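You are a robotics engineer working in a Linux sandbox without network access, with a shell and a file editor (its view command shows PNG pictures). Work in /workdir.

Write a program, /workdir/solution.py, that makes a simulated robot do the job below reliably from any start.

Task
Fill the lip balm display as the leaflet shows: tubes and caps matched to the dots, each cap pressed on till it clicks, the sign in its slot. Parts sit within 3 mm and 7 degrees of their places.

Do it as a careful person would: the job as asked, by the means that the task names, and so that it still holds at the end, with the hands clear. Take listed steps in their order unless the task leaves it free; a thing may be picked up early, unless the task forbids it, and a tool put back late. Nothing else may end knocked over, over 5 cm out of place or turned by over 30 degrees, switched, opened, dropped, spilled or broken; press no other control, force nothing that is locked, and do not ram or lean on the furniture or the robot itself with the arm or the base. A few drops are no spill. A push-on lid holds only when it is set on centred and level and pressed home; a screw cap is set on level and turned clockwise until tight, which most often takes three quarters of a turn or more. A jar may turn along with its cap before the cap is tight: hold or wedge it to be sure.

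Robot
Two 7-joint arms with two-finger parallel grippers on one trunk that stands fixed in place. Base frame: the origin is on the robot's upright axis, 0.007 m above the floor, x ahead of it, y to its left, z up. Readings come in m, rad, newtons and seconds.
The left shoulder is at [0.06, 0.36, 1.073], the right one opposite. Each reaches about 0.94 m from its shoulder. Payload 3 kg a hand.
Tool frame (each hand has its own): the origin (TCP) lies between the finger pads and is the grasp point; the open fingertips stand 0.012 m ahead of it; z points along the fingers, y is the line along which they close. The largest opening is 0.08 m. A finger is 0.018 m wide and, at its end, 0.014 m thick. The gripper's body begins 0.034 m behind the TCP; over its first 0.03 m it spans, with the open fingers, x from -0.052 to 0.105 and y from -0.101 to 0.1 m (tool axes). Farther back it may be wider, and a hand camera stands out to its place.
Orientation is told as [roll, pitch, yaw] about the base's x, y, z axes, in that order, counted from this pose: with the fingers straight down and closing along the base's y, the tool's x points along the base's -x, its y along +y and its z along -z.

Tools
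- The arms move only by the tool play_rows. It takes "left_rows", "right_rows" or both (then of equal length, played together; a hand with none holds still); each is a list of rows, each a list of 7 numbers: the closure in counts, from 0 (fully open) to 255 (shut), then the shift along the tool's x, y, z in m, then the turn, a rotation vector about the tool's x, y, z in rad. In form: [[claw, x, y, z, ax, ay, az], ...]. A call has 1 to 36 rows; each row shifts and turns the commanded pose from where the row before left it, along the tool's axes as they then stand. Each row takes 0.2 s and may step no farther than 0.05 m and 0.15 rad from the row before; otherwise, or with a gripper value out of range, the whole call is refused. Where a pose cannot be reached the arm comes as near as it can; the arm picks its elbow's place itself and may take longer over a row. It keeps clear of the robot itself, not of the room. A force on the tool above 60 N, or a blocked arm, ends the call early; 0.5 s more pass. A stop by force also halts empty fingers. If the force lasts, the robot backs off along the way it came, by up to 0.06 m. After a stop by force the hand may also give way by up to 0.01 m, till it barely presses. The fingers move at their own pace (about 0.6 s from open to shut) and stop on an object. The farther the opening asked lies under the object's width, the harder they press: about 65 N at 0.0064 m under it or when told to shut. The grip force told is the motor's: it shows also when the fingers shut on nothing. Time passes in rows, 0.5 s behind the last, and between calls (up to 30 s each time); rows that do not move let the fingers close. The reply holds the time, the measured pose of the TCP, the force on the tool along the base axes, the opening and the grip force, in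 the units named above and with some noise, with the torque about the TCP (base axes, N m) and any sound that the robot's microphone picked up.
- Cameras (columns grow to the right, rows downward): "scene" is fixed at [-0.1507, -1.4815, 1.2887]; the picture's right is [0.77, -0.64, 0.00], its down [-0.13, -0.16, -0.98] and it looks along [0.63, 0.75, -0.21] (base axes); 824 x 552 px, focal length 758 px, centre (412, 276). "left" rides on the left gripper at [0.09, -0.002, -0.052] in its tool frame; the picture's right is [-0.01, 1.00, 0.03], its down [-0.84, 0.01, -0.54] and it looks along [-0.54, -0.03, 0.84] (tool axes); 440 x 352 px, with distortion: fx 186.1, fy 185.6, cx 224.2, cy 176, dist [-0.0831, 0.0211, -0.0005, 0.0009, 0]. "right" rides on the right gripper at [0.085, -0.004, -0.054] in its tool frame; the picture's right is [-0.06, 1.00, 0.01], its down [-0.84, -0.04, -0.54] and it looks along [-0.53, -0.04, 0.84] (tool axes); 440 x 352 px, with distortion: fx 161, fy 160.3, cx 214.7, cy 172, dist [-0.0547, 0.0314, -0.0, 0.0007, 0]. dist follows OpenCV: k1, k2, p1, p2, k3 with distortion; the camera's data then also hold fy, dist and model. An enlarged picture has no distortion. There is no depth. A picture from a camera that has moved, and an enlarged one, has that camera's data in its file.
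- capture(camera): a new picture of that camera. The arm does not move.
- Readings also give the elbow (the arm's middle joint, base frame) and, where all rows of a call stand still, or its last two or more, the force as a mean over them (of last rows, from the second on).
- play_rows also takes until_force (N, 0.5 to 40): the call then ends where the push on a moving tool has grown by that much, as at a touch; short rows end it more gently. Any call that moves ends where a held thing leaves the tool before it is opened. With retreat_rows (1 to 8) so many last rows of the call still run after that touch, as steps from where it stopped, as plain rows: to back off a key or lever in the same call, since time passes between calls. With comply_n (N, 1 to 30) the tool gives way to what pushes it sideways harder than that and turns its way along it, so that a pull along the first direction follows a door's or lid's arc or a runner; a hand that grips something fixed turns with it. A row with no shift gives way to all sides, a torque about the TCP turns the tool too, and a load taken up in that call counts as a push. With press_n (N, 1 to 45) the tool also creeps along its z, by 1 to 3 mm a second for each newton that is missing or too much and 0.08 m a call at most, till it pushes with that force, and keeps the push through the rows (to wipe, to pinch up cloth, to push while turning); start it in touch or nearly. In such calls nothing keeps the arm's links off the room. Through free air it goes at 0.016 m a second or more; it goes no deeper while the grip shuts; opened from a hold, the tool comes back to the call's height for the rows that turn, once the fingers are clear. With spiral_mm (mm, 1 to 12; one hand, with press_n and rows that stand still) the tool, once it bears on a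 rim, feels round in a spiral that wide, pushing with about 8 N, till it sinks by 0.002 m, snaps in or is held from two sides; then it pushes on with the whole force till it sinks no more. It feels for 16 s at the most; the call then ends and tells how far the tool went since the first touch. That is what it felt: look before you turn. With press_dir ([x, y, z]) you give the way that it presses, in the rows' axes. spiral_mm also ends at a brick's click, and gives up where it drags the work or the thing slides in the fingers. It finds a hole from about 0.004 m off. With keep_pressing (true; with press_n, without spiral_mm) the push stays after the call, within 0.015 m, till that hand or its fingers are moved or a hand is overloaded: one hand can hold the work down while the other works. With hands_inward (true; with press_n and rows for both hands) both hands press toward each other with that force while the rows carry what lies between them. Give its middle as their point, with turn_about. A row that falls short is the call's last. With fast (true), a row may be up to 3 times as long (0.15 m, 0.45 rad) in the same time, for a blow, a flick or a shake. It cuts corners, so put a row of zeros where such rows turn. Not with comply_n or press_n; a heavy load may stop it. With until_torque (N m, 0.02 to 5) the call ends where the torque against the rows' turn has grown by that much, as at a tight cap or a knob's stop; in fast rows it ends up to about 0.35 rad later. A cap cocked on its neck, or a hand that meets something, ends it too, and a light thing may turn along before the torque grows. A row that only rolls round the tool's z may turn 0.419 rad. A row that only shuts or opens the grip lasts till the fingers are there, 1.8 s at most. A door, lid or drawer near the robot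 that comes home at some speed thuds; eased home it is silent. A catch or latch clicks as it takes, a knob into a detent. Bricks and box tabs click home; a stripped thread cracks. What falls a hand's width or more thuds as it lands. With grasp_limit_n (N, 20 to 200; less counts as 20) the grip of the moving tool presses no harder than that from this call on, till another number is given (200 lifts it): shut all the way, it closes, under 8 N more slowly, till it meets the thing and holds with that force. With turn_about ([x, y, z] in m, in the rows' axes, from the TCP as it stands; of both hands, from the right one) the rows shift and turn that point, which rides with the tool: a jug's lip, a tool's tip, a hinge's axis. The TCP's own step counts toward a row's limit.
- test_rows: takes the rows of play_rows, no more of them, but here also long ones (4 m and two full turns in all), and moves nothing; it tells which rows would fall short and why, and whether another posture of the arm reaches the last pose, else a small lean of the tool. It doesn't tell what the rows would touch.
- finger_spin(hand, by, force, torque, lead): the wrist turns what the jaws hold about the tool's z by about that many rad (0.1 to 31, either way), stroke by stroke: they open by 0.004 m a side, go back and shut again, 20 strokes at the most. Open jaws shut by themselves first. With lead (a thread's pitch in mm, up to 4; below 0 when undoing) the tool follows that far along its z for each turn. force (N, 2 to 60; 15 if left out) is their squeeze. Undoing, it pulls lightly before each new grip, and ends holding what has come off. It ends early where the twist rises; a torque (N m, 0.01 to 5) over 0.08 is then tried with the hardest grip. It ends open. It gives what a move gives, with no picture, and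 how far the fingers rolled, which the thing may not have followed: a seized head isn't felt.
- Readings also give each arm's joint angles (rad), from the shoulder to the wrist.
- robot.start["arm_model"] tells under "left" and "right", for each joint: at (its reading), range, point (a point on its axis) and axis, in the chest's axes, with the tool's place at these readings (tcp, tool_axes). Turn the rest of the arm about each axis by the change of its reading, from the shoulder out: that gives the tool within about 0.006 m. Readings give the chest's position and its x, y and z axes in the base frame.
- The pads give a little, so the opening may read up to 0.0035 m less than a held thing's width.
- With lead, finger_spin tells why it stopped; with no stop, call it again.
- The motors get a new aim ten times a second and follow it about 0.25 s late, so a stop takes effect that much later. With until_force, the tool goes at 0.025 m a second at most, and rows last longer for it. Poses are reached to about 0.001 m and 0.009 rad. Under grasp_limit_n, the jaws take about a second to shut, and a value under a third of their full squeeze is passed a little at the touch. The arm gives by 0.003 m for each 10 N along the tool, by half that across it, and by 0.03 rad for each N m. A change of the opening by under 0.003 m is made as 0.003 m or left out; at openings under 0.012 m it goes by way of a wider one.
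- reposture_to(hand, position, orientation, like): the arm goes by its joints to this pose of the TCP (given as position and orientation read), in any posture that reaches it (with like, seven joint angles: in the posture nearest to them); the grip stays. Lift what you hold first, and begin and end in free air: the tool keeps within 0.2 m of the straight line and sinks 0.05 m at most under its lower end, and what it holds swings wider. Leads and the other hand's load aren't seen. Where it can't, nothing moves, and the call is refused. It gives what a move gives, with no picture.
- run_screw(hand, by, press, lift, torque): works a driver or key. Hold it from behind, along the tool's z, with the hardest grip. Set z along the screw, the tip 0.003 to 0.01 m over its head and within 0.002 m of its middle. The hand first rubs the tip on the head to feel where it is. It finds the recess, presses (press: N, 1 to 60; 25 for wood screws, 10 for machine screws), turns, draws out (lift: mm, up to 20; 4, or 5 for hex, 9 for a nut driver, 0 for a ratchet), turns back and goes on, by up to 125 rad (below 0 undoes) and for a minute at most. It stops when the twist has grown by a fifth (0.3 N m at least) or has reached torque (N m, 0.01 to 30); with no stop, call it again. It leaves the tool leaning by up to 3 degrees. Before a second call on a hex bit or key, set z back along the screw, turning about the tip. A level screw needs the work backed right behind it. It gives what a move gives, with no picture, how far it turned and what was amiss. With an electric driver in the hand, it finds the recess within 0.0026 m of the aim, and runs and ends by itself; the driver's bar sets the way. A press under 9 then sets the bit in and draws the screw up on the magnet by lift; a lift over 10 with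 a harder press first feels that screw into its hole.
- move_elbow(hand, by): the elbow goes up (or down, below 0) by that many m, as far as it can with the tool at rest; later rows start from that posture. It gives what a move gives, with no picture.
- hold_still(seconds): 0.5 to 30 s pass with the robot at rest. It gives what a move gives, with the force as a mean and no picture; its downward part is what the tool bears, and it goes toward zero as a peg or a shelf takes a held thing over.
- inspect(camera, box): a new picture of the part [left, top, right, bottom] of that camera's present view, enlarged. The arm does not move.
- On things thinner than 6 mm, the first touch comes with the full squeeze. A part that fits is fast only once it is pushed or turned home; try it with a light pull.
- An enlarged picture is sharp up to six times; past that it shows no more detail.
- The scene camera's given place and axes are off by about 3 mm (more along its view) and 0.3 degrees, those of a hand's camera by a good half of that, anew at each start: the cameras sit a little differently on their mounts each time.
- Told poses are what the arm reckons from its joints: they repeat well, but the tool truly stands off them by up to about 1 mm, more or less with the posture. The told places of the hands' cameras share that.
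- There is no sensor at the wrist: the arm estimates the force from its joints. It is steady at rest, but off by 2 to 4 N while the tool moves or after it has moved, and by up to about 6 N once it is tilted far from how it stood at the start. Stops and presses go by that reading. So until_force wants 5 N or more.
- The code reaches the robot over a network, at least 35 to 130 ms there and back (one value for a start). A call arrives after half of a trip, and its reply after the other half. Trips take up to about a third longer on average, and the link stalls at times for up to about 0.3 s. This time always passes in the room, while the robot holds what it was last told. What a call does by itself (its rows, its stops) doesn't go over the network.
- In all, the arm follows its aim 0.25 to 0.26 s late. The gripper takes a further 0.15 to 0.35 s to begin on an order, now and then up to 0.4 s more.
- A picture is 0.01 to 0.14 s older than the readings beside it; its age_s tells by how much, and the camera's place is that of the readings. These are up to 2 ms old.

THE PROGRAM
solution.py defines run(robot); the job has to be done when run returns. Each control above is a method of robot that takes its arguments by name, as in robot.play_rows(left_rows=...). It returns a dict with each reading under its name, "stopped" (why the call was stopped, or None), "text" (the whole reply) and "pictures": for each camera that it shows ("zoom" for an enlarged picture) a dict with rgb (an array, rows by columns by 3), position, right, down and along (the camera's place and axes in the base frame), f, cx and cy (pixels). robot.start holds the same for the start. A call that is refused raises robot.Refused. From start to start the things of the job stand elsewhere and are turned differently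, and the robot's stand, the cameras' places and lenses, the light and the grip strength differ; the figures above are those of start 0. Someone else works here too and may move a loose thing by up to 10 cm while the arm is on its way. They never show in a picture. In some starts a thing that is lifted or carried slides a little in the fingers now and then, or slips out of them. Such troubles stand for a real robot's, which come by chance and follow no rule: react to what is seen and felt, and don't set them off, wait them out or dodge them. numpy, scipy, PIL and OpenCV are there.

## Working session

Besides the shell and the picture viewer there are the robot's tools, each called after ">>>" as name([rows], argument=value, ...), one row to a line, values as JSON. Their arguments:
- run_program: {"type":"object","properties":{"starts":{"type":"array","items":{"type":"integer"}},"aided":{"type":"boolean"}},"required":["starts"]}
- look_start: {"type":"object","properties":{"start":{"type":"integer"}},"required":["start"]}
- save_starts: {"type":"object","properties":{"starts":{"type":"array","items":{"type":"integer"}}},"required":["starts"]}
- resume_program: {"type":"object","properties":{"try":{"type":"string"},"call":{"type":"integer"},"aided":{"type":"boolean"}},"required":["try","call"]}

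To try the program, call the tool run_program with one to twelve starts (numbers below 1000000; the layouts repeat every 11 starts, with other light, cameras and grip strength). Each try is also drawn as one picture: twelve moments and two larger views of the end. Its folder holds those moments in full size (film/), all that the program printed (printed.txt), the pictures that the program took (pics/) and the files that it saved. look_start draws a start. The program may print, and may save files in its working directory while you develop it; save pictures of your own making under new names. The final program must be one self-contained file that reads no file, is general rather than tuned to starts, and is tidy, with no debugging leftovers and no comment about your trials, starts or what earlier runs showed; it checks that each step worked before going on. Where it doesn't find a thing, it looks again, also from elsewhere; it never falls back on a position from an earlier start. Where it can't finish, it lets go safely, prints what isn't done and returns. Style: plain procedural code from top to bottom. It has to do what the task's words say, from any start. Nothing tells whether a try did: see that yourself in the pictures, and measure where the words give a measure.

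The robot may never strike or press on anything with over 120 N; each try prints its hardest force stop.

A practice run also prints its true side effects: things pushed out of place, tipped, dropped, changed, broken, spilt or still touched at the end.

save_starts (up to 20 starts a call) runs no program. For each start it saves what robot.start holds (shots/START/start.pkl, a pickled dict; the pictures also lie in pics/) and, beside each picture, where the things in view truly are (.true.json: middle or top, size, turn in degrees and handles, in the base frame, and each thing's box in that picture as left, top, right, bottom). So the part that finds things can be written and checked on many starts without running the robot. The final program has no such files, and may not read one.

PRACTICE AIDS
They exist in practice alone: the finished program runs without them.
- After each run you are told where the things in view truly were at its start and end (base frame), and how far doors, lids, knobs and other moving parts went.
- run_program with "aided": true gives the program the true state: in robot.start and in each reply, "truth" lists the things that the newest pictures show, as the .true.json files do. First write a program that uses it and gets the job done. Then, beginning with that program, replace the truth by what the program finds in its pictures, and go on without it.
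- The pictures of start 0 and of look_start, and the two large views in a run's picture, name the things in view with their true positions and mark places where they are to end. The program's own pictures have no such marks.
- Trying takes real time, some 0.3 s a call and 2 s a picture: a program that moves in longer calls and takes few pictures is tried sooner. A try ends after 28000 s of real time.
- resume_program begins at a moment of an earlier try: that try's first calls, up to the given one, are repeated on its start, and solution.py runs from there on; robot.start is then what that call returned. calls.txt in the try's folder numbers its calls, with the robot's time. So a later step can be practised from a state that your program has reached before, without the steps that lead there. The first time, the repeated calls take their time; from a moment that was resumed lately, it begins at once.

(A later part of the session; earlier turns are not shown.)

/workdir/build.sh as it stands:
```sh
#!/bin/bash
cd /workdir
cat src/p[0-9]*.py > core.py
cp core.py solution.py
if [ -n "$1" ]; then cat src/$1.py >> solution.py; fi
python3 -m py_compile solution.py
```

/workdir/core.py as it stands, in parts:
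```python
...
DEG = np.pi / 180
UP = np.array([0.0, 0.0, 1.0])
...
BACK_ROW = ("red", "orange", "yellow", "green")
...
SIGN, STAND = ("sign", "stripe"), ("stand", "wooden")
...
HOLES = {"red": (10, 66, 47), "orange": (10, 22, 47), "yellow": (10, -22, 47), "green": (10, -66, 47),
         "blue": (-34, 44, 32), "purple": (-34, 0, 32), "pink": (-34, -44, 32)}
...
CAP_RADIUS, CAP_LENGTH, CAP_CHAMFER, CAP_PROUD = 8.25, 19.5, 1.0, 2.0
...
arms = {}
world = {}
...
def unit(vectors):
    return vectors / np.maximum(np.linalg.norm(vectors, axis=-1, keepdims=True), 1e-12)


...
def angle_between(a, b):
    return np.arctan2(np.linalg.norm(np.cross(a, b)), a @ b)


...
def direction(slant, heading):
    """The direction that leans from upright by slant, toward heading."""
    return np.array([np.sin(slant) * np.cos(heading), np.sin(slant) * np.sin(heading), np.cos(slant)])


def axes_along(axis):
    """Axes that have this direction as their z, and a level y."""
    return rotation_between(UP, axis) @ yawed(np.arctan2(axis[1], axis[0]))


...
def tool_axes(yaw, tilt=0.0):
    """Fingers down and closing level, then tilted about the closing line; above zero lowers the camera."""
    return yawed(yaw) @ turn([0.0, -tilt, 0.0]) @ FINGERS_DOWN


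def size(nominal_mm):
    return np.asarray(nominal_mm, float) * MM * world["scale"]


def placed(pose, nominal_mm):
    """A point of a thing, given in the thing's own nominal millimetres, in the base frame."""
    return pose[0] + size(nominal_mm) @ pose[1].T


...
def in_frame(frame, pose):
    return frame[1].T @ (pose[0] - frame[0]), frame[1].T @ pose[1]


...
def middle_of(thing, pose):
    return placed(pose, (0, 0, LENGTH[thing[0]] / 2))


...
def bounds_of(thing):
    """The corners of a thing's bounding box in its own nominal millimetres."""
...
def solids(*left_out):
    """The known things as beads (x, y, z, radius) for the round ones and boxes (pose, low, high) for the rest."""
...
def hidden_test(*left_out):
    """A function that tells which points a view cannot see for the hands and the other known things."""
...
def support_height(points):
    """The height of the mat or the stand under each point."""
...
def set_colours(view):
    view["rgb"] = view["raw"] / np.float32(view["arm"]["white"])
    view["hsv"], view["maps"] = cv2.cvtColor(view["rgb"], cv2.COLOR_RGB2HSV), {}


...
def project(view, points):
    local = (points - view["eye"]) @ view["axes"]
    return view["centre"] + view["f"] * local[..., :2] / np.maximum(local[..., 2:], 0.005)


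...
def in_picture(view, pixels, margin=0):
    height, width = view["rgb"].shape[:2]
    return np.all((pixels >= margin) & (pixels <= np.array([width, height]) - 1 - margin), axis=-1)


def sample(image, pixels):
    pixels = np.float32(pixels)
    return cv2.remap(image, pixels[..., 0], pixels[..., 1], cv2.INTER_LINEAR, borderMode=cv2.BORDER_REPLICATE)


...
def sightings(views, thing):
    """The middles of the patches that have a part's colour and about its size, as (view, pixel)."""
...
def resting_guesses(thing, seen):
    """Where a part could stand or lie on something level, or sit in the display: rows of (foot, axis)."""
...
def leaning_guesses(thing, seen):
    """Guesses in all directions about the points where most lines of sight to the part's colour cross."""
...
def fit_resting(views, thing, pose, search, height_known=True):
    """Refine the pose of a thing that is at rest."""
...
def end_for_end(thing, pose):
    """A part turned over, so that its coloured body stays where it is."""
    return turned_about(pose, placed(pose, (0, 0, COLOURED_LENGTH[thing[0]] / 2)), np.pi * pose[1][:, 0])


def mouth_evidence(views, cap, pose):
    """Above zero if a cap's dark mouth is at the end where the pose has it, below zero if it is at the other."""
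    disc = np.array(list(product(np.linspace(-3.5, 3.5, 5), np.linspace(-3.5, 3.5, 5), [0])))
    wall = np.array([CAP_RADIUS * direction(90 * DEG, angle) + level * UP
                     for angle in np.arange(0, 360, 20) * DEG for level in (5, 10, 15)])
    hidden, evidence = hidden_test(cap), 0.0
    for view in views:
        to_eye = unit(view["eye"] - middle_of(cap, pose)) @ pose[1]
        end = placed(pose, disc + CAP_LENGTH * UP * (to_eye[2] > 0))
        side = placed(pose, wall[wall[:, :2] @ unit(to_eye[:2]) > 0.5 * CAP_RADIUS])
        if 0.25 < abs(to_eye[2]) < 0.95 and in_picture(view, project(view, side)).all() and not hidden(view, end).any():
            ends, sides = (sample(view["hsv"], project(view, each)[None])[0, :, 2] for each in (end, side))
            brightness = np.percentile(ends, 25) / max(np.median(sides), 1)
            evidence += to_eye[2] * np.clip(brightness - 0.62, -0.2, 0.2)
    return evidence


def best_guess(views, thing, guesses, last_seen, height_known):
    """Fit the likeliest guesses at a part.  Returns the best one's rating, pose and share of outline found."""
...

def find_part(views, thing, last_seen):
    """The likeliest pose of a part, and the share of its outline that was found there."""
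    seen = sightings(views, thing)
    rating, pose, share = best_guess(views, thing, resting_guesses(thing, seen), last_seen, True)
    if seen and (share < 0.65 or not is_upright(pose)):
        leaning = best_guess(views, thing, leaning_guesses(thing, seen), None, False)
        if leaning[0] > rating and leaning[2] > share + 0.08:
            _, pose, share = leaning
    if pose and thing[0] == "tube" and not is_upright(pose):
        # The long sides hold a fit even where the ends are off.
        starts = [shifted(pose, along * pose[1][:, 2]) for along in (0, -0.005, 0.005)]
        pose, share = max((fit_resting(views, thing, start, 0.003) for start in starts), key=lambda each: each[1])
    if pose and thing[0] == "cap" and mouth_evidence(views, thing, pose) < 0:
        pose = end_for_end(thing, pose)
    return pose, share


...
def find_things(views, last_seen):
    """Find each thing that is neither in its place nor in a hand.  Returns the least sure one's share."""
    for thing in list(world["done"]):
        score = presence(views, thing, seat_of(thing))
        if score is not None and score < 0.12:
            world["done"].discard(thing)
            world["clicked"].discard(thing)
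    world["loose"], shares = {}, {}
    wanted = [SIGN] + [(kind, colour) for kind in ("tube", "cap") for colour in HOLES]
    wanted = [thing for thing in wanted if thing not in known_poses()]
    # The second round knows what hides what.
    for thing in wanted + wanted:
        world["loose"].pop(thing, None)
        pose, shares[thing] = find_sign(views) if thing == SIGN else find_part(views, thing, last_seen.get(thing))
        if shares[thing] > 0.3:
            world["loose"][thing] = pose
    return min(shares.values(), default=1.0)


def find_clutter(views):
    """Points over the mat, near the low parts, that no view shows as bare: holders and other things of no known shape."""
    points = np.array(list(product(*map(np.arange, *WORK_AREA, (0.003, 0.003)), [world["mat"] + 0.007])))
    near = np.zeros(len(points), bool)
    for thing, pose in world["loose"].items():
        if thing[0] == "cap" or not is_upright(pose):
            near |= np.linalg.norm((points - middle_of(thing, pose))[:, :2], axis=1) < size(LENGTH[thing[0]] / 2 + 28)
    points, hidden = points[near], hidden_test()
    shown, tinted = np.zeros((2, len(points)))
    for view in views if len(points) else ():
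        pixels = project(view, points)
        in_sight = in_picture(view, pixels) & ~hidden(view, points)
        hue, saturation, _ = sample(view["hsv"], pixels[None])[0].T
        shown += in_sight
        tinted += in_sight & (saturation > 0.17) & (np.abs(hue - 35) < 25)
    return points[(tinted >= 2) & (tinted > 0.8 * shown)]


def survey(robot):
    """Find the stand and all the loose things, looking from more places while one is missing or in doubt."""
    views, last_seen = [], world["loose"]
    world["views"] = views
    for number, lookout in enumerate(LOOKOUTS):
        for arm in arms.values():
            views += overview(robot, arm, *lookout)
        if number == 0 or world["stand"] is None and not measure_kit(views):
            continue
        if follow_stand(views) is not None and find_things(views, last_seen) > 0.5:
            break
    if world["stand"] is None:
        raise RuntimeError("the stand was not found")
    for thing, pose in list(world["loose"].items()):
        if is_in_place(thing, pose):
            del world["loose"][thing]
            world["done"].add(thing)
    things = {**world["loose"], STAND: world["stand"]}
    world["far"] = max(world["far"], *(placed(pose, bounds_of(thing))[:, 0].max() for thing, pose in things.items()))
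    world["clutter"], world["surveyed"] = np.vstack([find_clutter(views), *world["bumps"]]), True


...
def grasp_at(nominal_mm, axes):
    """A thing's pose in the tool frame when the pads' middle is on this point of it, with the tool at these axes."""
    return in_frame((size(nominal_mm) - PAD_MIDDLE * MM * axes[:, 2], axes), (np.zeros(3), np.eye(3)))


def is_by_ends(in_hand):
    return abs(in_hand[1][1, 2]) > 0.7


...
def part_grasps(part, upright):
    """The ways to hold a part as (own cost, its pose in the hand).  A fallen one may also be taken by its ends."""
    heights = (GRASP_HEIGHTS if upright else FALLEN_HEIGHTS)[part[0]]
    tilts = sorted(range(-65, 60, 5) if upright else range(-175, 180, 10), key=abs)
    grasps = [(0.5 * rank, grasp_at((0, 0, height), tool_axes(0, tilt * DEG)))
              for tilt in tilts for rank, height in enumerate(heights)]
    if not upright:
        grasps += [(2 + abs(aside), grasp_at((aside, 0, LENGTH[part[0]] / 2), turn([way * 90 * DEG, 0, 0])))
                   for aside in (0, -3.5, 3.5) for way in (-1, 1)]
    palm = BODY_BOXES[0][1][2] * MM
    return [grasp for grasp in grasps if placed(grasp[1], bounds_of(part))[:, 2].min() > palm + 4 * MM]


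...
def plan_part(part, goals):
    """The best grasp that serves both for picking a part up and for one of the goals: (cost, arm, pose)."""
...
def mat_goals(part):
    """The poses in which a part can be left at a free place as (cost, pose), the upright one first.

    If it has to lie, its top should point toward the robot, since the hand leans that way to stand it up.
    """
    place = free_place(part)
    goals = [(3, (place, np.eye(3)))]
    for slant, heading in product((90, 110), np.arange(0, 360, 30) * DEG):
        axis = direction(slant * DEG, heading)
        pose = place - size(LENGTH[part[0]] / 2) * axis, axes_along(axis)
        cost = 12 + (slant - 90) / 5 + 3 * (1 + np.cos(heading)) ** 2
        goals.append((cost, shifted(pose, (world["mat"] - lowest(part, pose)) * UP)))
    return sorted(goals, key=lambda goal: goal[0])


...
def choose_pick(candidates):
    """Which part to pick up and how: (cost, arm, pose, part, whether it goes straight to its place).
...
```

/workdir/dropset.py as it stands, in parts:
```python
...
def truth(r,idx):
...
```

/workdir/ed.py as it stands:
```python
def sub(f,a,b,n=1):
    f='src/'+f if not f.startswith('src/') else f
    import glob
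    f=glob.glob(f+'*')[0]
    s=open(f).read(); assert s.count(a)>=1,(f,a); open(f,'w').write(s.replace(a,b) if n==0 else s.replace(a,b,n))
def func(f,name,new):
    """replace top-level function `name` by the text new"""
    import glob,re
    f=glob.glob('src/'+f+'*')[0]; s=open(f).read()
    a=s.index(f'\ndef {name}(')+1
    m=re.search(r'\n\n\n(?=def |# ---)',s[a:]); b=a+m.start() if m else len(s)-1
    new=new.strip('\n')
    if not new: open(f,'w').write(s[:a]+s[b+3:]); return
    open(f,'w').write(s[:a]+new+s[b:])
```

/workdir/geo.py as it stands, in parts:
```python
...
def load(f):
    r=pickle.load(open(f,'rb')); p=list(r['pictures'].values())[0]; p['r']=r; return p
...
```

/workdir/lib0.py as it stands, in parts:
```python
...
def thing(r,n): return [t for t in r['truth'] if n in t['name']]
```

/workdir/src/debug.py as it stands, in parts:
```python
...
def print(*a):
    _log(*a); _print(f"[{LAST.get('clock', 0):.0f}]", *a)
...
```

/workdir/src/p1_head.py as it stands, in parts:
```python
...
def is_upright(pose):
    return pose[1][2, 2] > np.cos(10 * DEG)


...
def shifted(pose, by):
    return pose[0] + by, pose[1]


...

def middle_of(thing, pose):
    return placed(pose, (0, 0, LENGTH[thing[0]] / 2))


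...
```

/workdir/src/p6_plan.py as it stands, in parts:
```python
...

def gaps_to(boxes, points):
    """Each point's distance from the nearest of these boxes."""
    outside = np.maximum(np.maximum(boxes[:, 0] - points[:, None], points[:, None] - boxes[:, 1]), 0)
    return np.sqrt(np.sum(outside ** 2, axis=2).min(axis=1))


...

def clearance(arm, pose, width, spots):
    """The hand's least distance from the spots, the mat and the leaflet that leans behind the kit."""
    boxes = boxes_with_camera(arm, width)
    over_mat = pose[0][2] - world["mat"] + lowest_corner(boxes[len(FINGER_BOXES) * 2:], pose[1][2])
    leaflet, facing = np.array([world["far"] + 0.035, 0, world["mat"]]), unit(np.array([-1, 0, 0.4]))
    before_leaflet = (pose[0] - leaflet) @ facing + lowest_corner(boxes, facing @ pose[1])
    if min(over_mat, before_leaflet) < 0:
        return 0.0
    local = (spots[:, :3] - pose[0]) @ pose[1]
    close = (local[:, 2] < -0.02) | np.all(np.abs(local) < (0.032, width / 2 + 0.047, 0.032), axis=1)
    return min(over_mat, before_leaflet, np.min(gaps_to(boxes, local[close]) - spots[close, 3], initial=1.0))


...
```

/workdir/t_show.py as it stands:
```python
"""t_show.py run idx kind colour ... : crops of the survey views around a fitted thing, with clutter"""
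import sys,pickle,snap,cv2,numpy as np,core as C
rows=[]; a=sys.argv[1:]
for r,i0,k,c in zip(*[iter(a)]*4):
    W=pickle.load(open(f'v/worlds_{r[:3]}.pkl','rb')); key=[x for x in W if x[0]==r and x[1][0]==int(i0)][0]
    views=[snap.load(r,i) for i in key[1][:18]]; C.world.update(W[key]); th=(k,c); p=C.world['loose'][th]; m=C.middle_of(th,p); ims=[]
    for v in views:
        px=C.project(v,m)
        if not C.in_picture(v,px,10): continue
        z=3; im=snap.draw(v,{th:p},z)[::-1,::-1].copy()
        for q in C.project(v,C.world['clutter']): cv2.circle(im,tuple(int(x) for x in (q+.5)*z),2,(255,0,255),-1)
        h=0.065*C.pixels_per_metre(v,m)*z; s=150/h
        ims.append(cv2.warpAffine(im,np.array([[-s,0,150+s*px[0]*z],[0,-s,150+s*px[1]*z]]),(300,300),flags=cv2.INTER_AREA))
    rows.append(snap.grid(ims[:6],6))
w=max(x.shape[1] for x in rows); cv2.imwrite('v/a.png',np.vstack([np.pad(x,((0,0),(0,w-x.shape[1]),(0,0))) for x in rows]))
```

View /workdir/v/a.png

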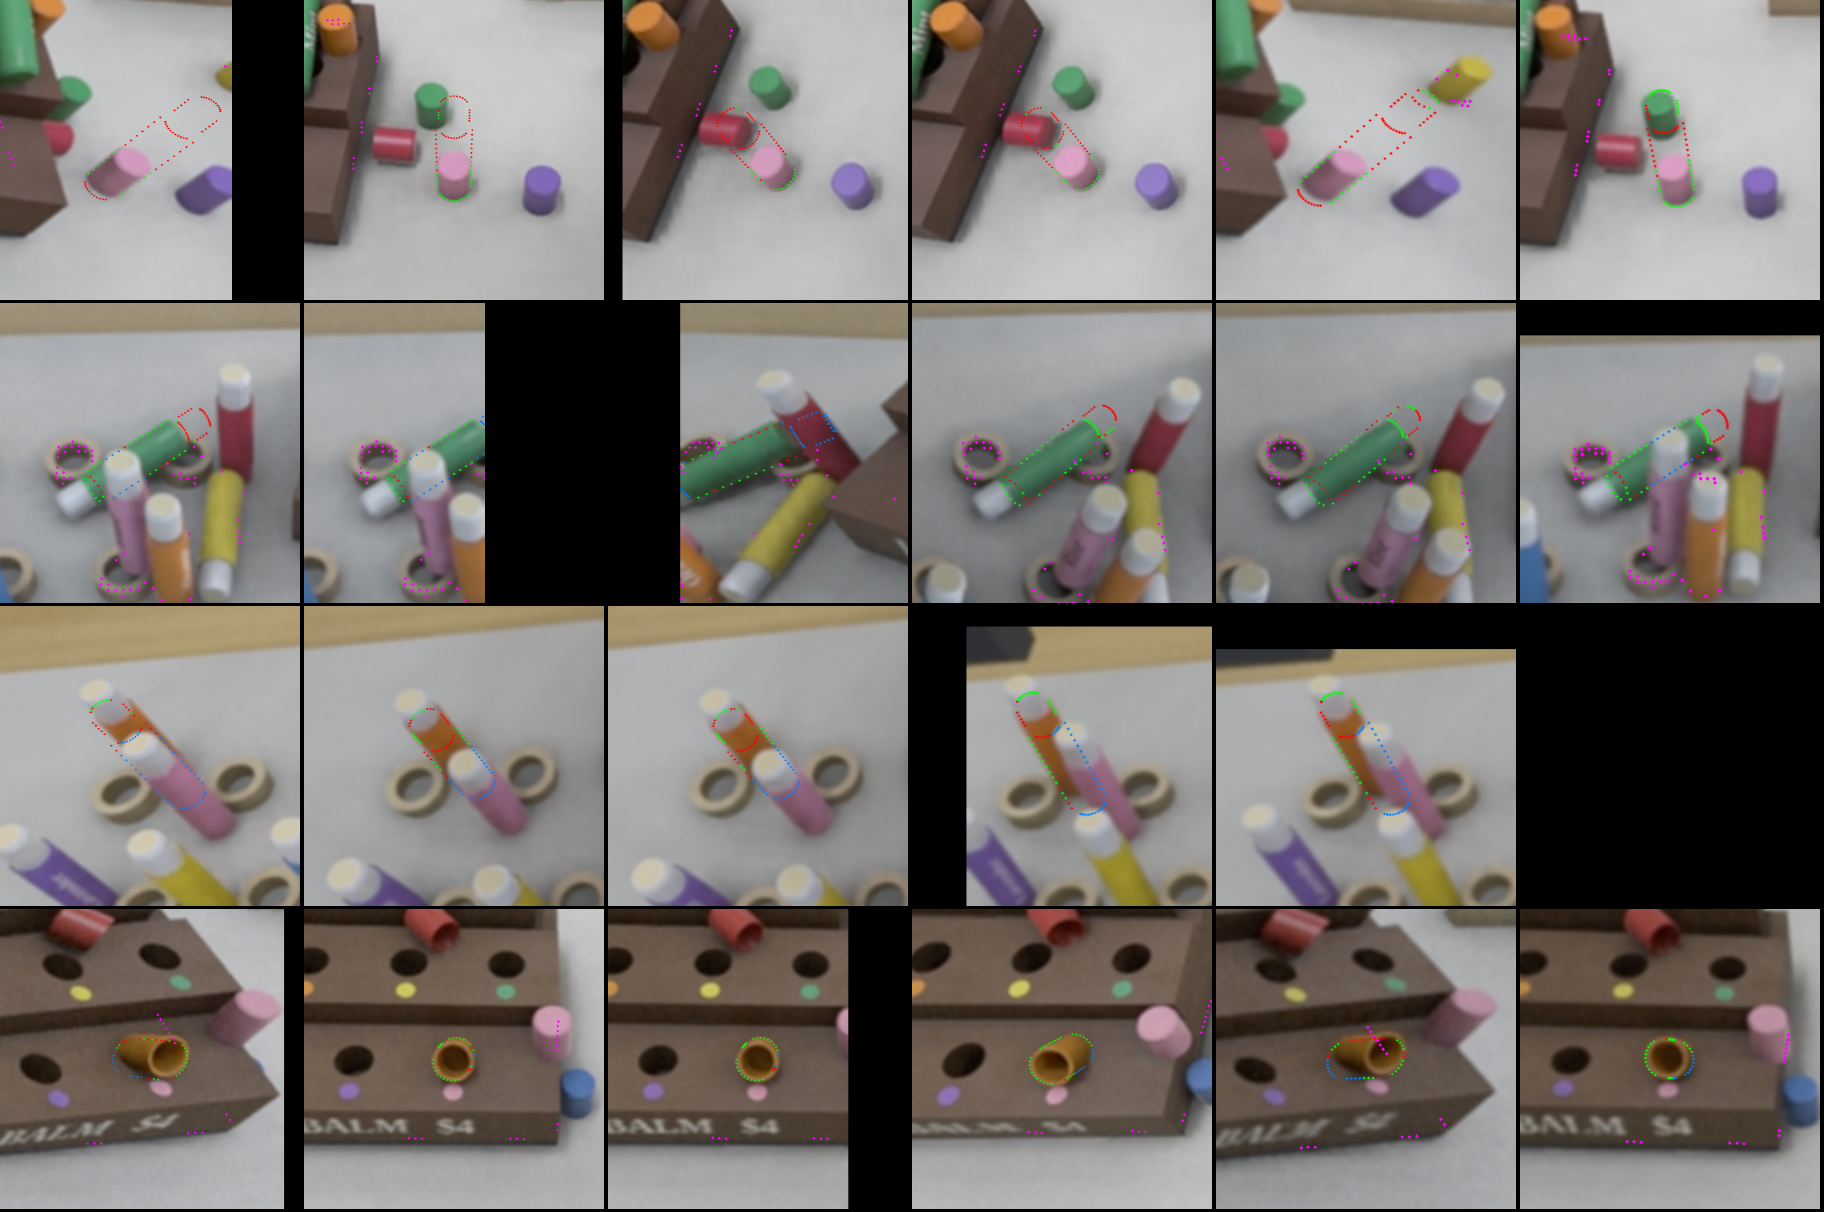

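```bash
cd /workdir && cat > t_tmp2.py <<'E'
import sys,pickle,snap,dropset,cv2,numpy as np,core as C
from core import *
R=[]
for f in ('021','022'):
  W=pickle.load(open(f'v/worlds_{f}.pkl','rb'))
  for (r,idx),w in W.items():
    if f=='022' and idx[0]!=2 or f=='021' and idx[0]<80: continue
    views=[snap.load(r,i) for i in idx[:18]]; C.world.update(w); T=dropset.truth(r,idx)
    for cap,pose in w['loose'].items():
        if cap[0]!='cap': continue
        t=min((t for t in T if 'cap' in t['name']),key=lambda t:np.linalg.norm(middle_of(cap,pose)-t['centre']))
        if abs(np.degrees(angle_between(pose[1][:,2],UP))-t['tilt'])>40: pose=end_for_end(cap,pose)
        hidden=hidden_test(cap)
        disc=np.array([rr*direction(90*DEG,a) for rr in (1.5,3,4.5) for a in np.arange(0,360,30)*DEG]); rim=np.array([7.0*direction(90*DEG,a) for a in np.arange(0,360,15)*DEG])
        for v in views:
            te=unit(v['eye']-middle_of(cap,pose))@pose[1]; lv=CAP_LENGTH*UP*(te[2]>0)
            e,m=placed(pose,disc+lv),placed(pose,rim+lv)
            if abs(te[2])<0.35 or not in_picture(v,project(v,m)).all() or hidden(v,m).any(): continue
            a,b=(sample(v['hsv'],project(v,x)[None])[0,:,2] for x in (e,m))
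            R.append((te[2]>0,abs(te[2]),np.percentile(a,15)/np.median(b),np.percentile(a,10)/np.percentile(a,90),t['tilt']))
            if te[2]<0: print(r,cap,np.round(R[-1][1:],2))
R=np.array(R); t=R[R[:,0]==1]
print(len(t),np.percentile(t[:,2:4],[0,1,5,25,50],axis=0)); t=t[t[:,4]>5]; print(len(t),np.percentile(t[:,2:4],[0,1,5,25,50],axis=0))
E
python3 t_tmp2.py
```

```text
021_start0 ('cap', 'green') [ 0.74  0.37  0.33 90.  ]
021_start0 ('cap', 'green') [ 0.8   0.3   0.41 90.  ]
021_start0 ('cap', 'blue') [ 0.44  0.94  0.82 90.  ]
021_start0 ('cap', 'blue') [ 0.44  1.    0.87 90.  ]
021_start0 ('cap', 'blue') [ 0.43  0.84  0.82 90.  ]
021_start0 ('cap', 'blue') [ 0.43  0.85  0.85 90.  ]
021_start0 ('cap', 'blue') [ 0.6   0.98  0.84 90.  ]
021_start0 ('cap', 'blue') [ 0.6   0.98  0.81 90.  ]
021_start2 ('cap', 'red') [ 0.69  0.47  0.63 90.  ]
021_start2 ('cap', 'red') [ 0.69  0.51  0.62 90.  ]
021_start2 ('cap', 'red') [ 0.78  0.48  0.59 90.  ]
021_start2 ('cap', 'red') [ 0.79  0.47  0.6  90.  ]
021_start2 ('cap', 'red') [ 0.79  0.52  0.68 90.  ]
021_start2 ('cap', 'orange') [  0.75   0.62   0.53 137.  ]
021_start2 ('cap', 'orange') [  0.99   0.33   0.6  137.  ]
021_start2 ('cap', 'orange') [  0.99   0.36   0.65 137.  ]
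021_start2 ('cap', 'orange') [  0.82   0.37   0.45 137.  ]
021_start2 ('cap', 'orange') [  0.74   0.51   0.41 137.  ]
021_start2 ('cap', 'orange') [  0.98   0.32   0.59 137.  ]
021_start2 ('cap', 'orange') [  0.98   0.37   0.63 137.  ]
021_start4 ('cap', 'green') [ 0.37  0.66  0.85 90.  ]
021_start4 ('cap', 'green') [ 0.37  0.63  0.85 90.  ]
021_start4 ('cap', 'blue') [ 0.49  0.75  0.81 90.  ]
021_start4 ('cap', 'blue') [ 0.49  0.66  0.76 90.  ]
021_start5 ('cap', 'red') [ 0.74  0.92  0.88 90.  ]
021_start5 ('cap', 'red') [ 0.77  0.86  0.85 90.  ]
021_start5 ('cap', 'yellow') [ 0.8   0.47  0.42 90.  ]
021_start5 ('cap', 'yellow') [ 0.37  0.72  0.73 90.  ]
021_start5 ('cap', 'yellow') [ 0.37  0.75  0.73 90.  ]
021_start5 ('cap', 'yellow') [ 0.83  0.48  0.51 90.  ]
021_start5 ('cap', 'yellow') [ 0.84  0.49  0.56 90.  ]
021_start5 ('cap', 'blue') [  0.73   0.5    0.74 180.  ]
021_start5 ('cap', 'blue') [  0.83   0.44   0.59 180.  ]
021_start5 ('cap', 'blue') [  0.83   0.43   0.7  180.  ]
021_start5 ('cap', 'blue') [  0.78   0.36   0.53 180.  ]
021_start5 ('cap', 'blue') [  0.64   0.52   0.8  180.  ]
021_start5 ('cap', 'blue') [  0.73   0.47   0.67 180.  ]
021_start5 ('cap', 'blue') [  0.73   0.46   0.66 180.  ]
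021_start9 ('cap', 'red') [ 0.47  0.52  0.74 90.  ]
021_start9 ('cap', 'red') [ 0.47  0.49  0.68 90.  ]
021_start9 ('cap', 'red') [ 0.6   0.6   0.74 90.  ]
021_start9 ('cap', 'red') [ 0.6   0.51  0.69 90.  ]
021_start9 ('cap', 'green') [  0.56   0.5    0.72 180.  ]
021_start9 ('cap', 'green') [  0.76   0.39   0.74 180.  ]
021_start9 ('cap', 'green') [  0.76   0.41   0.78 180.  ]
021_start9 ('cap', 'green') [  0.85   0.35   0.7  180.  ]
021_start9 ('cap', 'green') [  0.85   0.39   0.74 180.  ]
021_start9 ('cap', 'green') [  0.5    0.48   0.69 180.  ]
021_start9 ('cap', 'green') [  0.69   0.42   0.73 180.  ]
021_start9 ('cap', 'green') [  0.69   0.44   0.72 180.  ]
021_start9 ('cap', 'blue') [  0.74   0.51   0.44 138.  ]
021_start9 ('cap', 'blue') [  0.74   0.51   0.46 138.  ]
021_start9 ('cap', 'blue') [  0.94   0.4    0.29 138.  ]
021_start9 ('cap', 'blue') [  0.74   0.45   0.45 138.  ]
021_start9 ('cap', 'blue') [  0.74   0.5    0.49 138.  ]
475 [[0.93 0.8 ]
 [0.95 0.87]
 [0.99 0.95]
 [1.03 0.97]
 [1.05 0.98]]
3 [[1.09 0.96]
 [1.09 0.96]
 [1.1  0.97]
 [1.14 0.97]
 [1.19 0.97]]
```

```bash
cd /workdir && sed -i 's/h=0.065\*/h=(0.025 if k=="cap" else 0.065)*/' t_show.py && python3 t_show.py 021_start0 90 cap blue 021_start5 90 cap red 021_start4 90 cap green
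```

```text
(no output)
```

View /workdir/v/a.png

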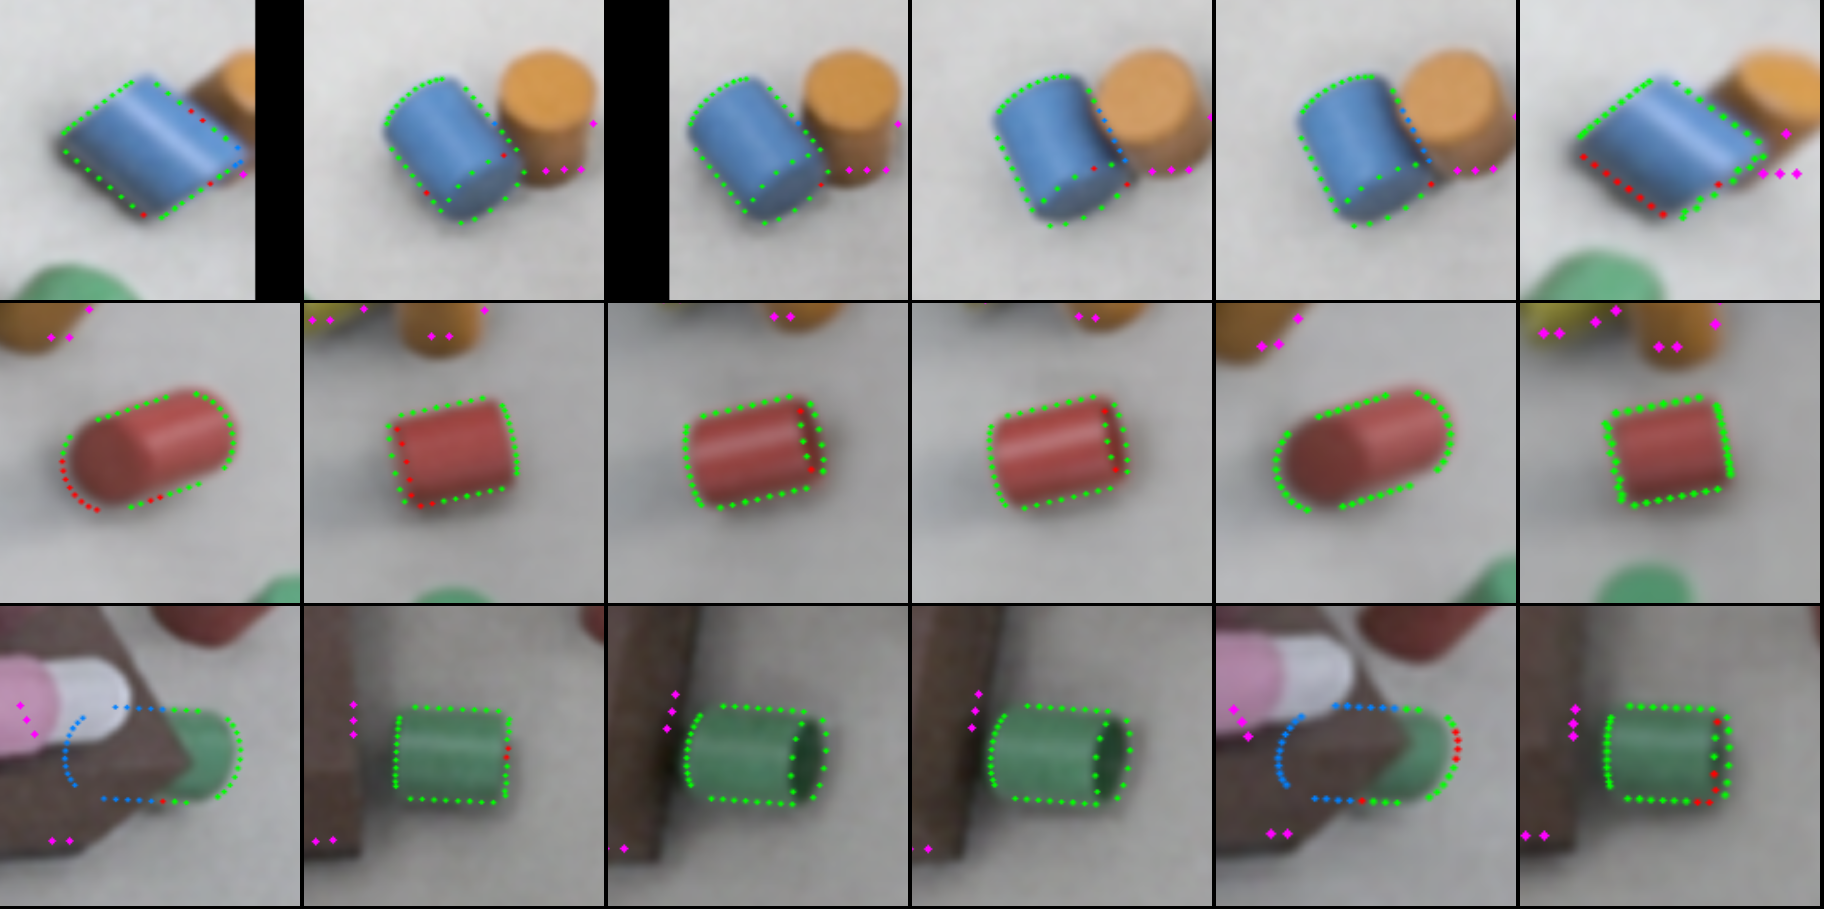

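```bash
cd /workdir && cat > e1.py <<'E'
from ed import *
func('p5','mouth_evidence','''
def mouth_evidence(views, cap, pose):
    """Above zero if a cap's mouth, which is darker than its rim, is at the end where the pose has it."""
    circle = np.array([direction(90 * DEG, angle) for angle in np.arange(0, 360, 15) * DEG])
    hidden, evidence = hidden_test(cap), 0.0
    for view in views:
        facing = unit(view["eye"] - middle_of(cap, pose)) @ pose[1][:, 2]
        rings = placed(pose, np.multiply.outer((7.0, 4.5, 3.0, 1.5), circle) + CAP_LENGTH * UP * (facing > 0))
        pixels = project(view, rings)
        if abs(facing) > 0.25 and in_picture(view, pixels).all() and not hidden(view, rings[0]).any():
            values = sample(view["hsv"], pixels)[..., 2]
            brightness = np.percentile(values[1:], 15) / max(np.median(values[0]), 1)
            evidence += facing * abs(facing) * np.clip(brightness - 0.78, -0.15, 0.15)
    return evidence
''')
func('p5','find_part','''
def polish_tube(views, tube, pose):
    """Fit a tube again from around a pose, since its long sides hold a fit even where its ends are off."""
    if is_upright(pose):
        starts = [shifted(pose, (x, y, 0)) for x, y in product((0, -0.007, 0.007), repeat=2)]
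    else:
        starts = [shifted(each, along * pose[1][:, 2])
                  for each in (pose, end_for_end(tube, pose)) for along in (0, -0.005, 0.005)]
    pose, share = max((fit_resting(views, tube, start, 0.004) for start in starts), key=lambda each: each[1])
    if not is_upright(pose):
        for start in (pose, end_for_end(tube, pose)):
            free = fit_resting(views, tube, fit_resting(views, tube, start, 0.004, False)[0], 0.003, False)
            if free[1] > share + 0.06:
                pose, share = free
    return pose, share


def find_part(views, thing, last_seen):
    """The likeliest pose of a part, and the share of its outline that was found there."""
    seen = sightings(views, thing)
    rating, pose, share = best_guess(views, thing, resting_guesses(thing, seen), last_seen, True)
    if seen and (share < 0.65 or not is_upright(pose)):
        leaning = best_guess(views, thing, leaning_guesses(thing, seen), None, False)
        if leaning[0] > rating and leaning[2] > share + 0.08:
            _, pose, share = leaning
        if pose and thing[0] == "tube":
            pose, share = polish_tube(views, thing, pose)
    if pose and thing[0] == "cap" and mouth_evidence(views, thing, pose) < 0:
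        pose = end_for_end(thing, pose)
    return pose, share
''')
sub('p5','''    points, hidden = points[near], hidden_test()
''','''    points, hidden, (beads, boxes) = points[near], hidden_test(), solids()
    points = points[np.all(np.linalg.norm(points[:, None] - beads[:, :3], axis=2) > beads[:, 3] + 0.004, axis=1)]
    for pose, *box in boxes:
        points = points[gaps_to(np.array([box]), (points - pose[0]) @ pose[1]) > 0.004]
''')
sub('p5','''    """Points over the mat, near the low parts, that no view shows as bare: holders and other things of no known shape."""''','''    """The points just over the mat, near the low parts, at which all views show the wood of some holder."""''')
sub('p5','find_things(views, last_seen) > 0.5:','find_things(views, last_seen) > 0.57:')
sub('p5','''        if shares[thing] > 0.3:''','''        if shares[thing] > 0.38:''')
s=open('src/p6_plan.py').read(); a=s.index('def gaps_to'); b=s.index('def clearance'); t=s[a:b]; open('src/p6_plan.py','w').write(s[:a]+s[b:])
sub('p1','def middle_of(',t+'def middle_of(')
E
python3 e1.py; ./build.sh; (python3 t_drop.py '022_*' > v/o2.txt 2>&1 &) ; timeout 570 python3 t_drop.py | grep -v '\[\]'; grep -v '\[\]' v/o2.txt
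```

```text
021_start1 89 0.00 42s 137 [('tube pink', (87.9), 0, 75), (('cap', 'pink'), 'missing')]
2 83
0 0
```

```bash
cd /workdir && cat > t_plan.py <<'E'
import sys,time,pickle,snap,numpy as np,core as C
from core import *
seen=set()
for f in ('021','022'):
  W=pickle.load(open(f'v/worlds_{f}.pkl','rb'))
  for (r,idx),w in W.items():
    fallen=[t for t,p in w['loose'].items() if t!=SIGN and (not is_upright(p) or p[0][2]>w['mat']+0.005) and (r,t) not in seen]
    if not fallen: continue
    views=[snap.load(r,i) for i in idx[:18]]; C.world.update(w); C.world.update(views=views,bumps=[],relayed=[])
    for t in fallen:
        seen.add((r,t)); t0=time.time(); p=w['loose'][t]
        c,arm,tool,part,direct=choose_pick([t]); m=(middle_of(t,p)-w['stand'][0])@w['stand'][1]*1e3
        s=''
        if tool:
            ih=in_frame(tool,w['loose'][part]); s=f"{arm['name']} {'ends' if is_by_ends(ih) else 'h=%.0f'%(in_frame(w['loose'][part],tool)[0][2]*1e3)} tau={np.degrees(angle_between(ih[1][:,2],-UP)):.0f} tilt={np.degrees(angle_between(tool[1][:,2],-UP)):.0f} {'direct' if direct else 'relay'} {'' if part==t else part}"
        print(r,idx[0],*t,m.round(),round(np.degrees(angle_between(p[1][:,2],UP))),f'cost={c:.1f} {time.time()-t0:.1f}s',s,flush=True)
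E
time python3 t_plan.py
```

```text
021_start0 18 tube red [-66. 100.   8.] 89 cost=3.0 0.8s left h=46 tau=0 tilt=0 relay ('tube', 'orange')
021_start0 42 tube orange [-18. 134.   7.] 89 cost=23.5 0.6s left h=13 tau=85 tilt=4 relay 
021_start0 42 cap blue [  52. -151.    8.] 90 cost=18.0 0.4s right ends tau=90 tilt=0 relay 
021_start0 66 cap green [   7. -136.    8.] 90 cost=15.6 0.3s right ends tau=90 tilt=10 relay 
021_start1 19 cap red [  -3. -102.    8.] 90 cost=8.8 0.2s right h=15 tau=65 tilt=25 direct 
021_start1 43 tube red [-18. 205.   6.] 90 cost=3.2 0.7s left h=45 tau=10 tilt=10 relay ('tube', 'green')
021_start1 43 tube orange [-17.  96.   8.] 90 cost=7.3 1.1s right h=17 tau=5 tilt=5 relay ('cap', 'orange')
021_start1 43 tube yellow [-89. 170.   6.] 90 cost=9.6 0.6s right h=43 tau=55 tilt=35 direct 
021_start1 43 cap orange [ 20. -29.  54.] 0 cost=5.0 0.2s right h=17 tau=10 tilt=10 direct 
021_start1 43 cap blue [-31.  41.  34.] 49 cost=7.3 1.0s right h=17 tau=5 tilt=5 relay ('cap', 'orange')
021_start1 89 tube green [ 18. -59.  59.] 75 cost=20.2 0.9s right h=13 tau=85 tilt=10 relay 
021_start2 18 cap red [ 27. -31.  54.] 90 cost=3.2 0.5s left h=47 tau=10 tilt=10 relay ('tube', 'red')
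021_start2 42 tube orange [  6. 141.   8.] 90 cost=3.2 0.8s left h=47 tau=10 tilt=10 relay ('tube', 'red')
021_start2 42 cap orange [-35. -43.  36.] 136 cost=26.5 0.3s right h=1 tau=135 tilt=1 relay 
021_start2 66 tube yellow [-167.  168.    8.] 90 cost=19.6 0.9s left ends tau=90 tilt=40 relay 
021_start2 90 tube green [-151.   35.    7.] 89 cost=11.3 0.5s right h=45 tau=65 tilt=24 direct 
021_start2 90 cap pink [-25. -86.  42.] 0 cost=2.3 0.2s right h=17 tau=0 tilt=0 direct 
021_start4 18 tube red [-49. 145.   7.] 90 cost=11.3 0.4s left h=42 tau=65 tilt=25 direct 
021_start4 42 tube orange [ 86. 209.   7.] 90 cost=6.4 0.8s left h=49 tau=15 tilt=15 relay ('tube', 'yellow')
021_start4 42 cap blue [-38. -12.  39.] 0 cost=3.7 0.2s right h=16 tau=0 tilt=0 direct 
021_start4 66 tube yellow [ -4. 143.   7.] 90 cost=27.3 0.7s left h=20 tau=85 tilt=5 relay 
021_start4 66 cap green [-39. -99.   7.] 90 cost=16.9 0.3s right h=8 tau=95 tilt=5 relay 
021_start4 90 tube green [ 12. 317.   7.] 90 cost=8.9 0.4s left h=43 tau=45 tilt=45 direct 
021_start4 90 tube pink [-48. -37.  37.] 90 cost=18.4 0.6s right h=29 tau=55 tilt=35 relay 
021_start4 90 cap pink [-22. -62.  39.] 0 cost=18.4 1.0s right h=29 tau=55 tilt=35 relay ('tube', 'pink')
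021_start5 18 cap red [  41. -182.    8.] 90 cost=14.9 0.3s right ends tau=90 tilt=10 relay 
021_start5 42 cap blue [ -48. -124.   10.] 180 cost=22.0 0.7s left h=1 tau=135 tilt=45 relay 
021_start5 66 tube yellow [-65. 112.   7.] 90 cost=3.0 0.7s left h=45 tau=0 tilt=0 relay ('tube', 'orange')
021_start5 66 cap yellow [  71. -147.    8.] 90 cost=14.7 0.7s right ends tau=90 tilt=1 relay ('cap', 'red')
021_start5 90 tube green [-46. 162.  12.] 103 cost=25.1 0.7s left ends tau=90 tilt=13 relay 
021_start5 90 tube pink [-88. 140.  39.] 0 cost=2.4 0.3s left h=49 tau=5 tilt=5 direct 
021_start9 18 cap red [   6. -210.    8.] 90 cost=13.6 0.2s right h=14 tau=85 tilt=5 relay 
021_start9 42 tube orange [-74.  64.  26.] 135 cost=13.3 1.2s left h=42 tau=95 tilt=41 relay 
021_start9 42 cap blue [ 11. -23.  49.] 135 cost=13.3 0.7s left h=42 tau=95 tilt=41 relay ('tube', 'orange')
021_start9 66 tube yellow [-148.   70.    8.] 90 cost=11.6 0.5s left h=44 tau=65 tilt=25 relay 
021_start9 66 cap green [  64. -151.    9.] 180 cost=3.0 1.2s right h=17 tau=0 tilt=0 relay ('cap', 'pink')
real	0m24.440s
user	0m24.466s
sys	0m0.235s
```

```bash
cd /workdir && cat > t_plan2.py <<'E'
import sys,time,pickle,snap,numpy as np,core as C
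from core import *
seen=set()
for f in ('021',):
  W=pickle.load(open(f'v/worlds_{f}.pkl','rb'))
  for (r,idx),w in W.items():
    fallen=[t for t,p in w['loose'].items() if t!=SIGN and (not is_upright(p) or p[0][2]>w['mat']+0.005) and (r,t) not in seen]
    if not fallen: continue
    views=[snap.load(r,i) for i in idx[:18]]; C.world.update(w); C.world.update(views=views,bumps=[],relayed=[])
    for t in fallen:
        seen.add((r,t)); p=w['loose'][t]; cs=[]
        for done in ([],[('tube',c) for c in BACK_ROW],[(k,c) for k in ('tube','cap') for c in HOLES]):
            C.world['loose']={t:p,SIGN:w['loose'][SIGN]}; C.world['done']={d for d in done if d[1]!=t[1]}|({('tube',t[1])} if t[0]=='cap' else set())
            cs.append(choose_pick([t])[0])
        m=(middle_of(t,p)-w['stand'][0])@w['stand'][1]*1e3
        if max(cs)>35: print(r,idx[0],*t,middle_of(t,p)*1e3,m.round(),p[1][:,2]@w['stand'][1],np.array(cs),flush=True)
E
time python3 t_plan2.py
```

```text
021_start1 43 tube orange [783.24  57.26 766.23] [-17.  96.   8.] [-0.99 -0.1   0.01] [inf inf inf]
021_start1 43 cap orange [801.49 -71.64 812.29] [ 20. -29.  54.] [0. 0. 1.] [5.21  inf  inf]
021_start1 43 cap blue [760.86   4.43 792.48] [-31.  41.  34.] [-0.18 -0.73  0.66] [inf inf inf]
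021_start2 18 cap red [809.23 -94.9  803.09] [ 27. -31.  54.] [ 0.75  0.66 -0.  ] [inf inf inf]
021_start2 42 cap orange [ 747.82 -111.32  784.55] [-35. -43.  36.] [ 0.69 -0.02 -0.72] [26.45 26.45   inf]
021_start4 42 cap blue [751.36 -72.45 780.12] [-38. -12.  39.] [0. 0. 1.] [3.74 3.97  inf]
021_start4 90 cap pink [ 769.52 -122.25  780.07] [-22. -62.  39.] [0. 0. 1.] [inf inf inf]
021_start9 42 cap blue [782.56 -76.7  803.1 ] [ 11. -23.  49.] [-0.02  0.71 -0.7 ] [inf inf inf]
021_start9 66 cap green [ 796.83 -214.18  763.06] [  64. -151.    9.] [ 0. -0. -1.] [inf inf inf]
real	0m56.691s
user	0m56.770s
sys	0m0.176s
```

```bash
cd /workdir && cat > e1.py <<'E'
from ed import *
sub('p6','''    grasps = [(0.5 * rank, grasp_at((0, 0, height), tool_axes(0, tilt * DEG)))
              for tilt in tilts for rank, height in enumerate(heights)]
''','''    grasps = [(0.5 * rank + 3 * abs(aside), grasp_at((aside, 0, height), tool_axes(0, tilt * DEG)))
              for aside in (0, -4.5, 4.5) for tilt in tilts for rank, height in enumerate(heights)]
''')
sub('p6',"for aside in (0, -3.5, 3.5) for way","for aside in (0, -3, 3, -5.5, 5.5) for way")
sub('p6',"product((90, 110), np","product((90, 110, 180), np")
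E
python3 e1.py; ./build.sh; time python3 t_plan2.py; cat > t_plan3.py <<'E'
import sys,time,pickle,snap,numpy as np,core as C
from core import *
W=pickle.load(open(f'v/worlds_022.pkl','rb'))
for (r,idx),w in W.items():
    if idx[0]!=2 or r[-2:] not in ('22','25'): continue
    views=[snap.load(r,i) for i in idx[:12]]; snap.load(r,idx[-1]+1); C.world.update(w); C.world.update(views=views,bumps=[],relayed=[])
    for v in views: v['arm']=C.arms[v['arm']['name']]; C.set_colours(v)
    t='tube','blue'; C.world['done']={(k,c) for k in ('tube','cap') for c in BACK_ROW}; print(r,w['stand'][0],w['far'])
    C.world['loose']={SIGN:w['loose'][SIGN]}; goals=mat_goals(t)
    for x in np.arange(0.92,0.55,-0.04):
        row=''
        for y in np.arange(0.42,-0.2,-0.05):
            n=m=0
            for h in (0,45,90,135):
                a=direction(90*DEG,h*DEG); p=np.array([x,y,w['mat']+size(8.05)])-a*size(32),axes_along(a)
                if support_height(placed(p,bounds_of(t))).max()>w['mat']: continue
                C.world['loose'][t]=p; m+=1; n+=plan_part(t,goals)[0]<np.inf
            row+=f' {n}/{m}'
        print(f'{x:.2f}',row,flush=True)
E
time python3 t_plan3.py
```

```text
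021_start1 43 tube orange [783.24  57.26 766.23] [-17.  96.   8.] [-0.99 -0.1   0.01] [27. inf inf]
021_start1 43 cap orange [801.49 -71.64 812.29] [ 20. -29.  54.] [0. 0. 1.] [5.21  inf  inf]
021_start1 43 cap blue [760.86   4.43 792.48] [-31.  41.  34.] [-0.18 -0.73  0.66] [inf inf inf]
021_start2 18 cap red [809.23 -94.9  803.09] [ 27. -31.  54.] [ 0.75  0.66 -0.  ] [inf inf inf]
021_start2 42 cap orange [ 747.82 -111.32  784.55] [-35. -43.  36.] [ 0.69 -0.02 -0.72] [26.45 26.45 52.59]
021_start4 42 cap blue [751.36 -72.45 780.12] [-38. -12.  39.] [0. 0. 1.] [3.74 3.97  inf]
021_start4 90 cap pink [ 769.52 -122.25  780.07] [-22. -62.  39.] [0. 0. 1.] [inf inf inf]
021_start9 42 cap blue [782.56 -76.7  803.1 ] [ 11. -23.  49.] [-0.02  0.71 -0.7 ] [inf inf inf]
021_start9 66 cap green [ 796.83 -214.18  763.06] [  64. -151.    9.] [ 0. -0. -1.] [35.22 35.22 35.24]
022_start22 [ 0.76 -0.03  0.74] 0.8557836424365068
0.92  0/4 0/4 0/4 0/4 0/4 0/4 0/4 0/4 0/4 0/4 0/4 0/4 0/4
0.88  3/4 3/4 3/4 3/4 3/4 2/4 1/4 0/4 0/3 0/4 0/4 0/4 0/4
0.84  4/4 4/4 4/4 4/4 4/4 4/4 3/4 0/4 0/0 0/0 0/2 0/4 3/4
0.80  4/4 4/4 4/4 4/4 4/4 4/4 4/4 0/0 0/0 0/0 0/0 0/1 3/4
0.76  4/4 4/4 4/4 4/4 4/4 4/4 4/4 1/1 0/0 0/0 0/0 0/1 4/4
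0.72  4/4 4/4 4/4 4/4 4/4 4/4 4/4 1/2 0/0 0/0 0/0 2/2 4/4
0.68  4/4 4/4 4/4 4/4 4/4 4/4 4/4 4/4 4/4 1/2 1/1 4/4 4/4
0.64  4/4 4/4 4/4 4/4 4/4 4/4 4/4 4/4 4/4 4/4 4/4 4/4 4/4
0.60  4/4 4/4 4/4 4/4 4/4 4/4 4/4 4/4 4/4 4/4 4/4 4/4 4/4
0.56  4/4 4/4 4/4 4/4 4/4 4/4 4/4 4/4 4/4 4/4 4/4 4/4 4/4
Still running in the background as job /tmp/bash_jobs.1000/c4363c3c79fd (pid 2898).
real	2m6.566s
user	2m6.687s
sys	0m0.156s
```

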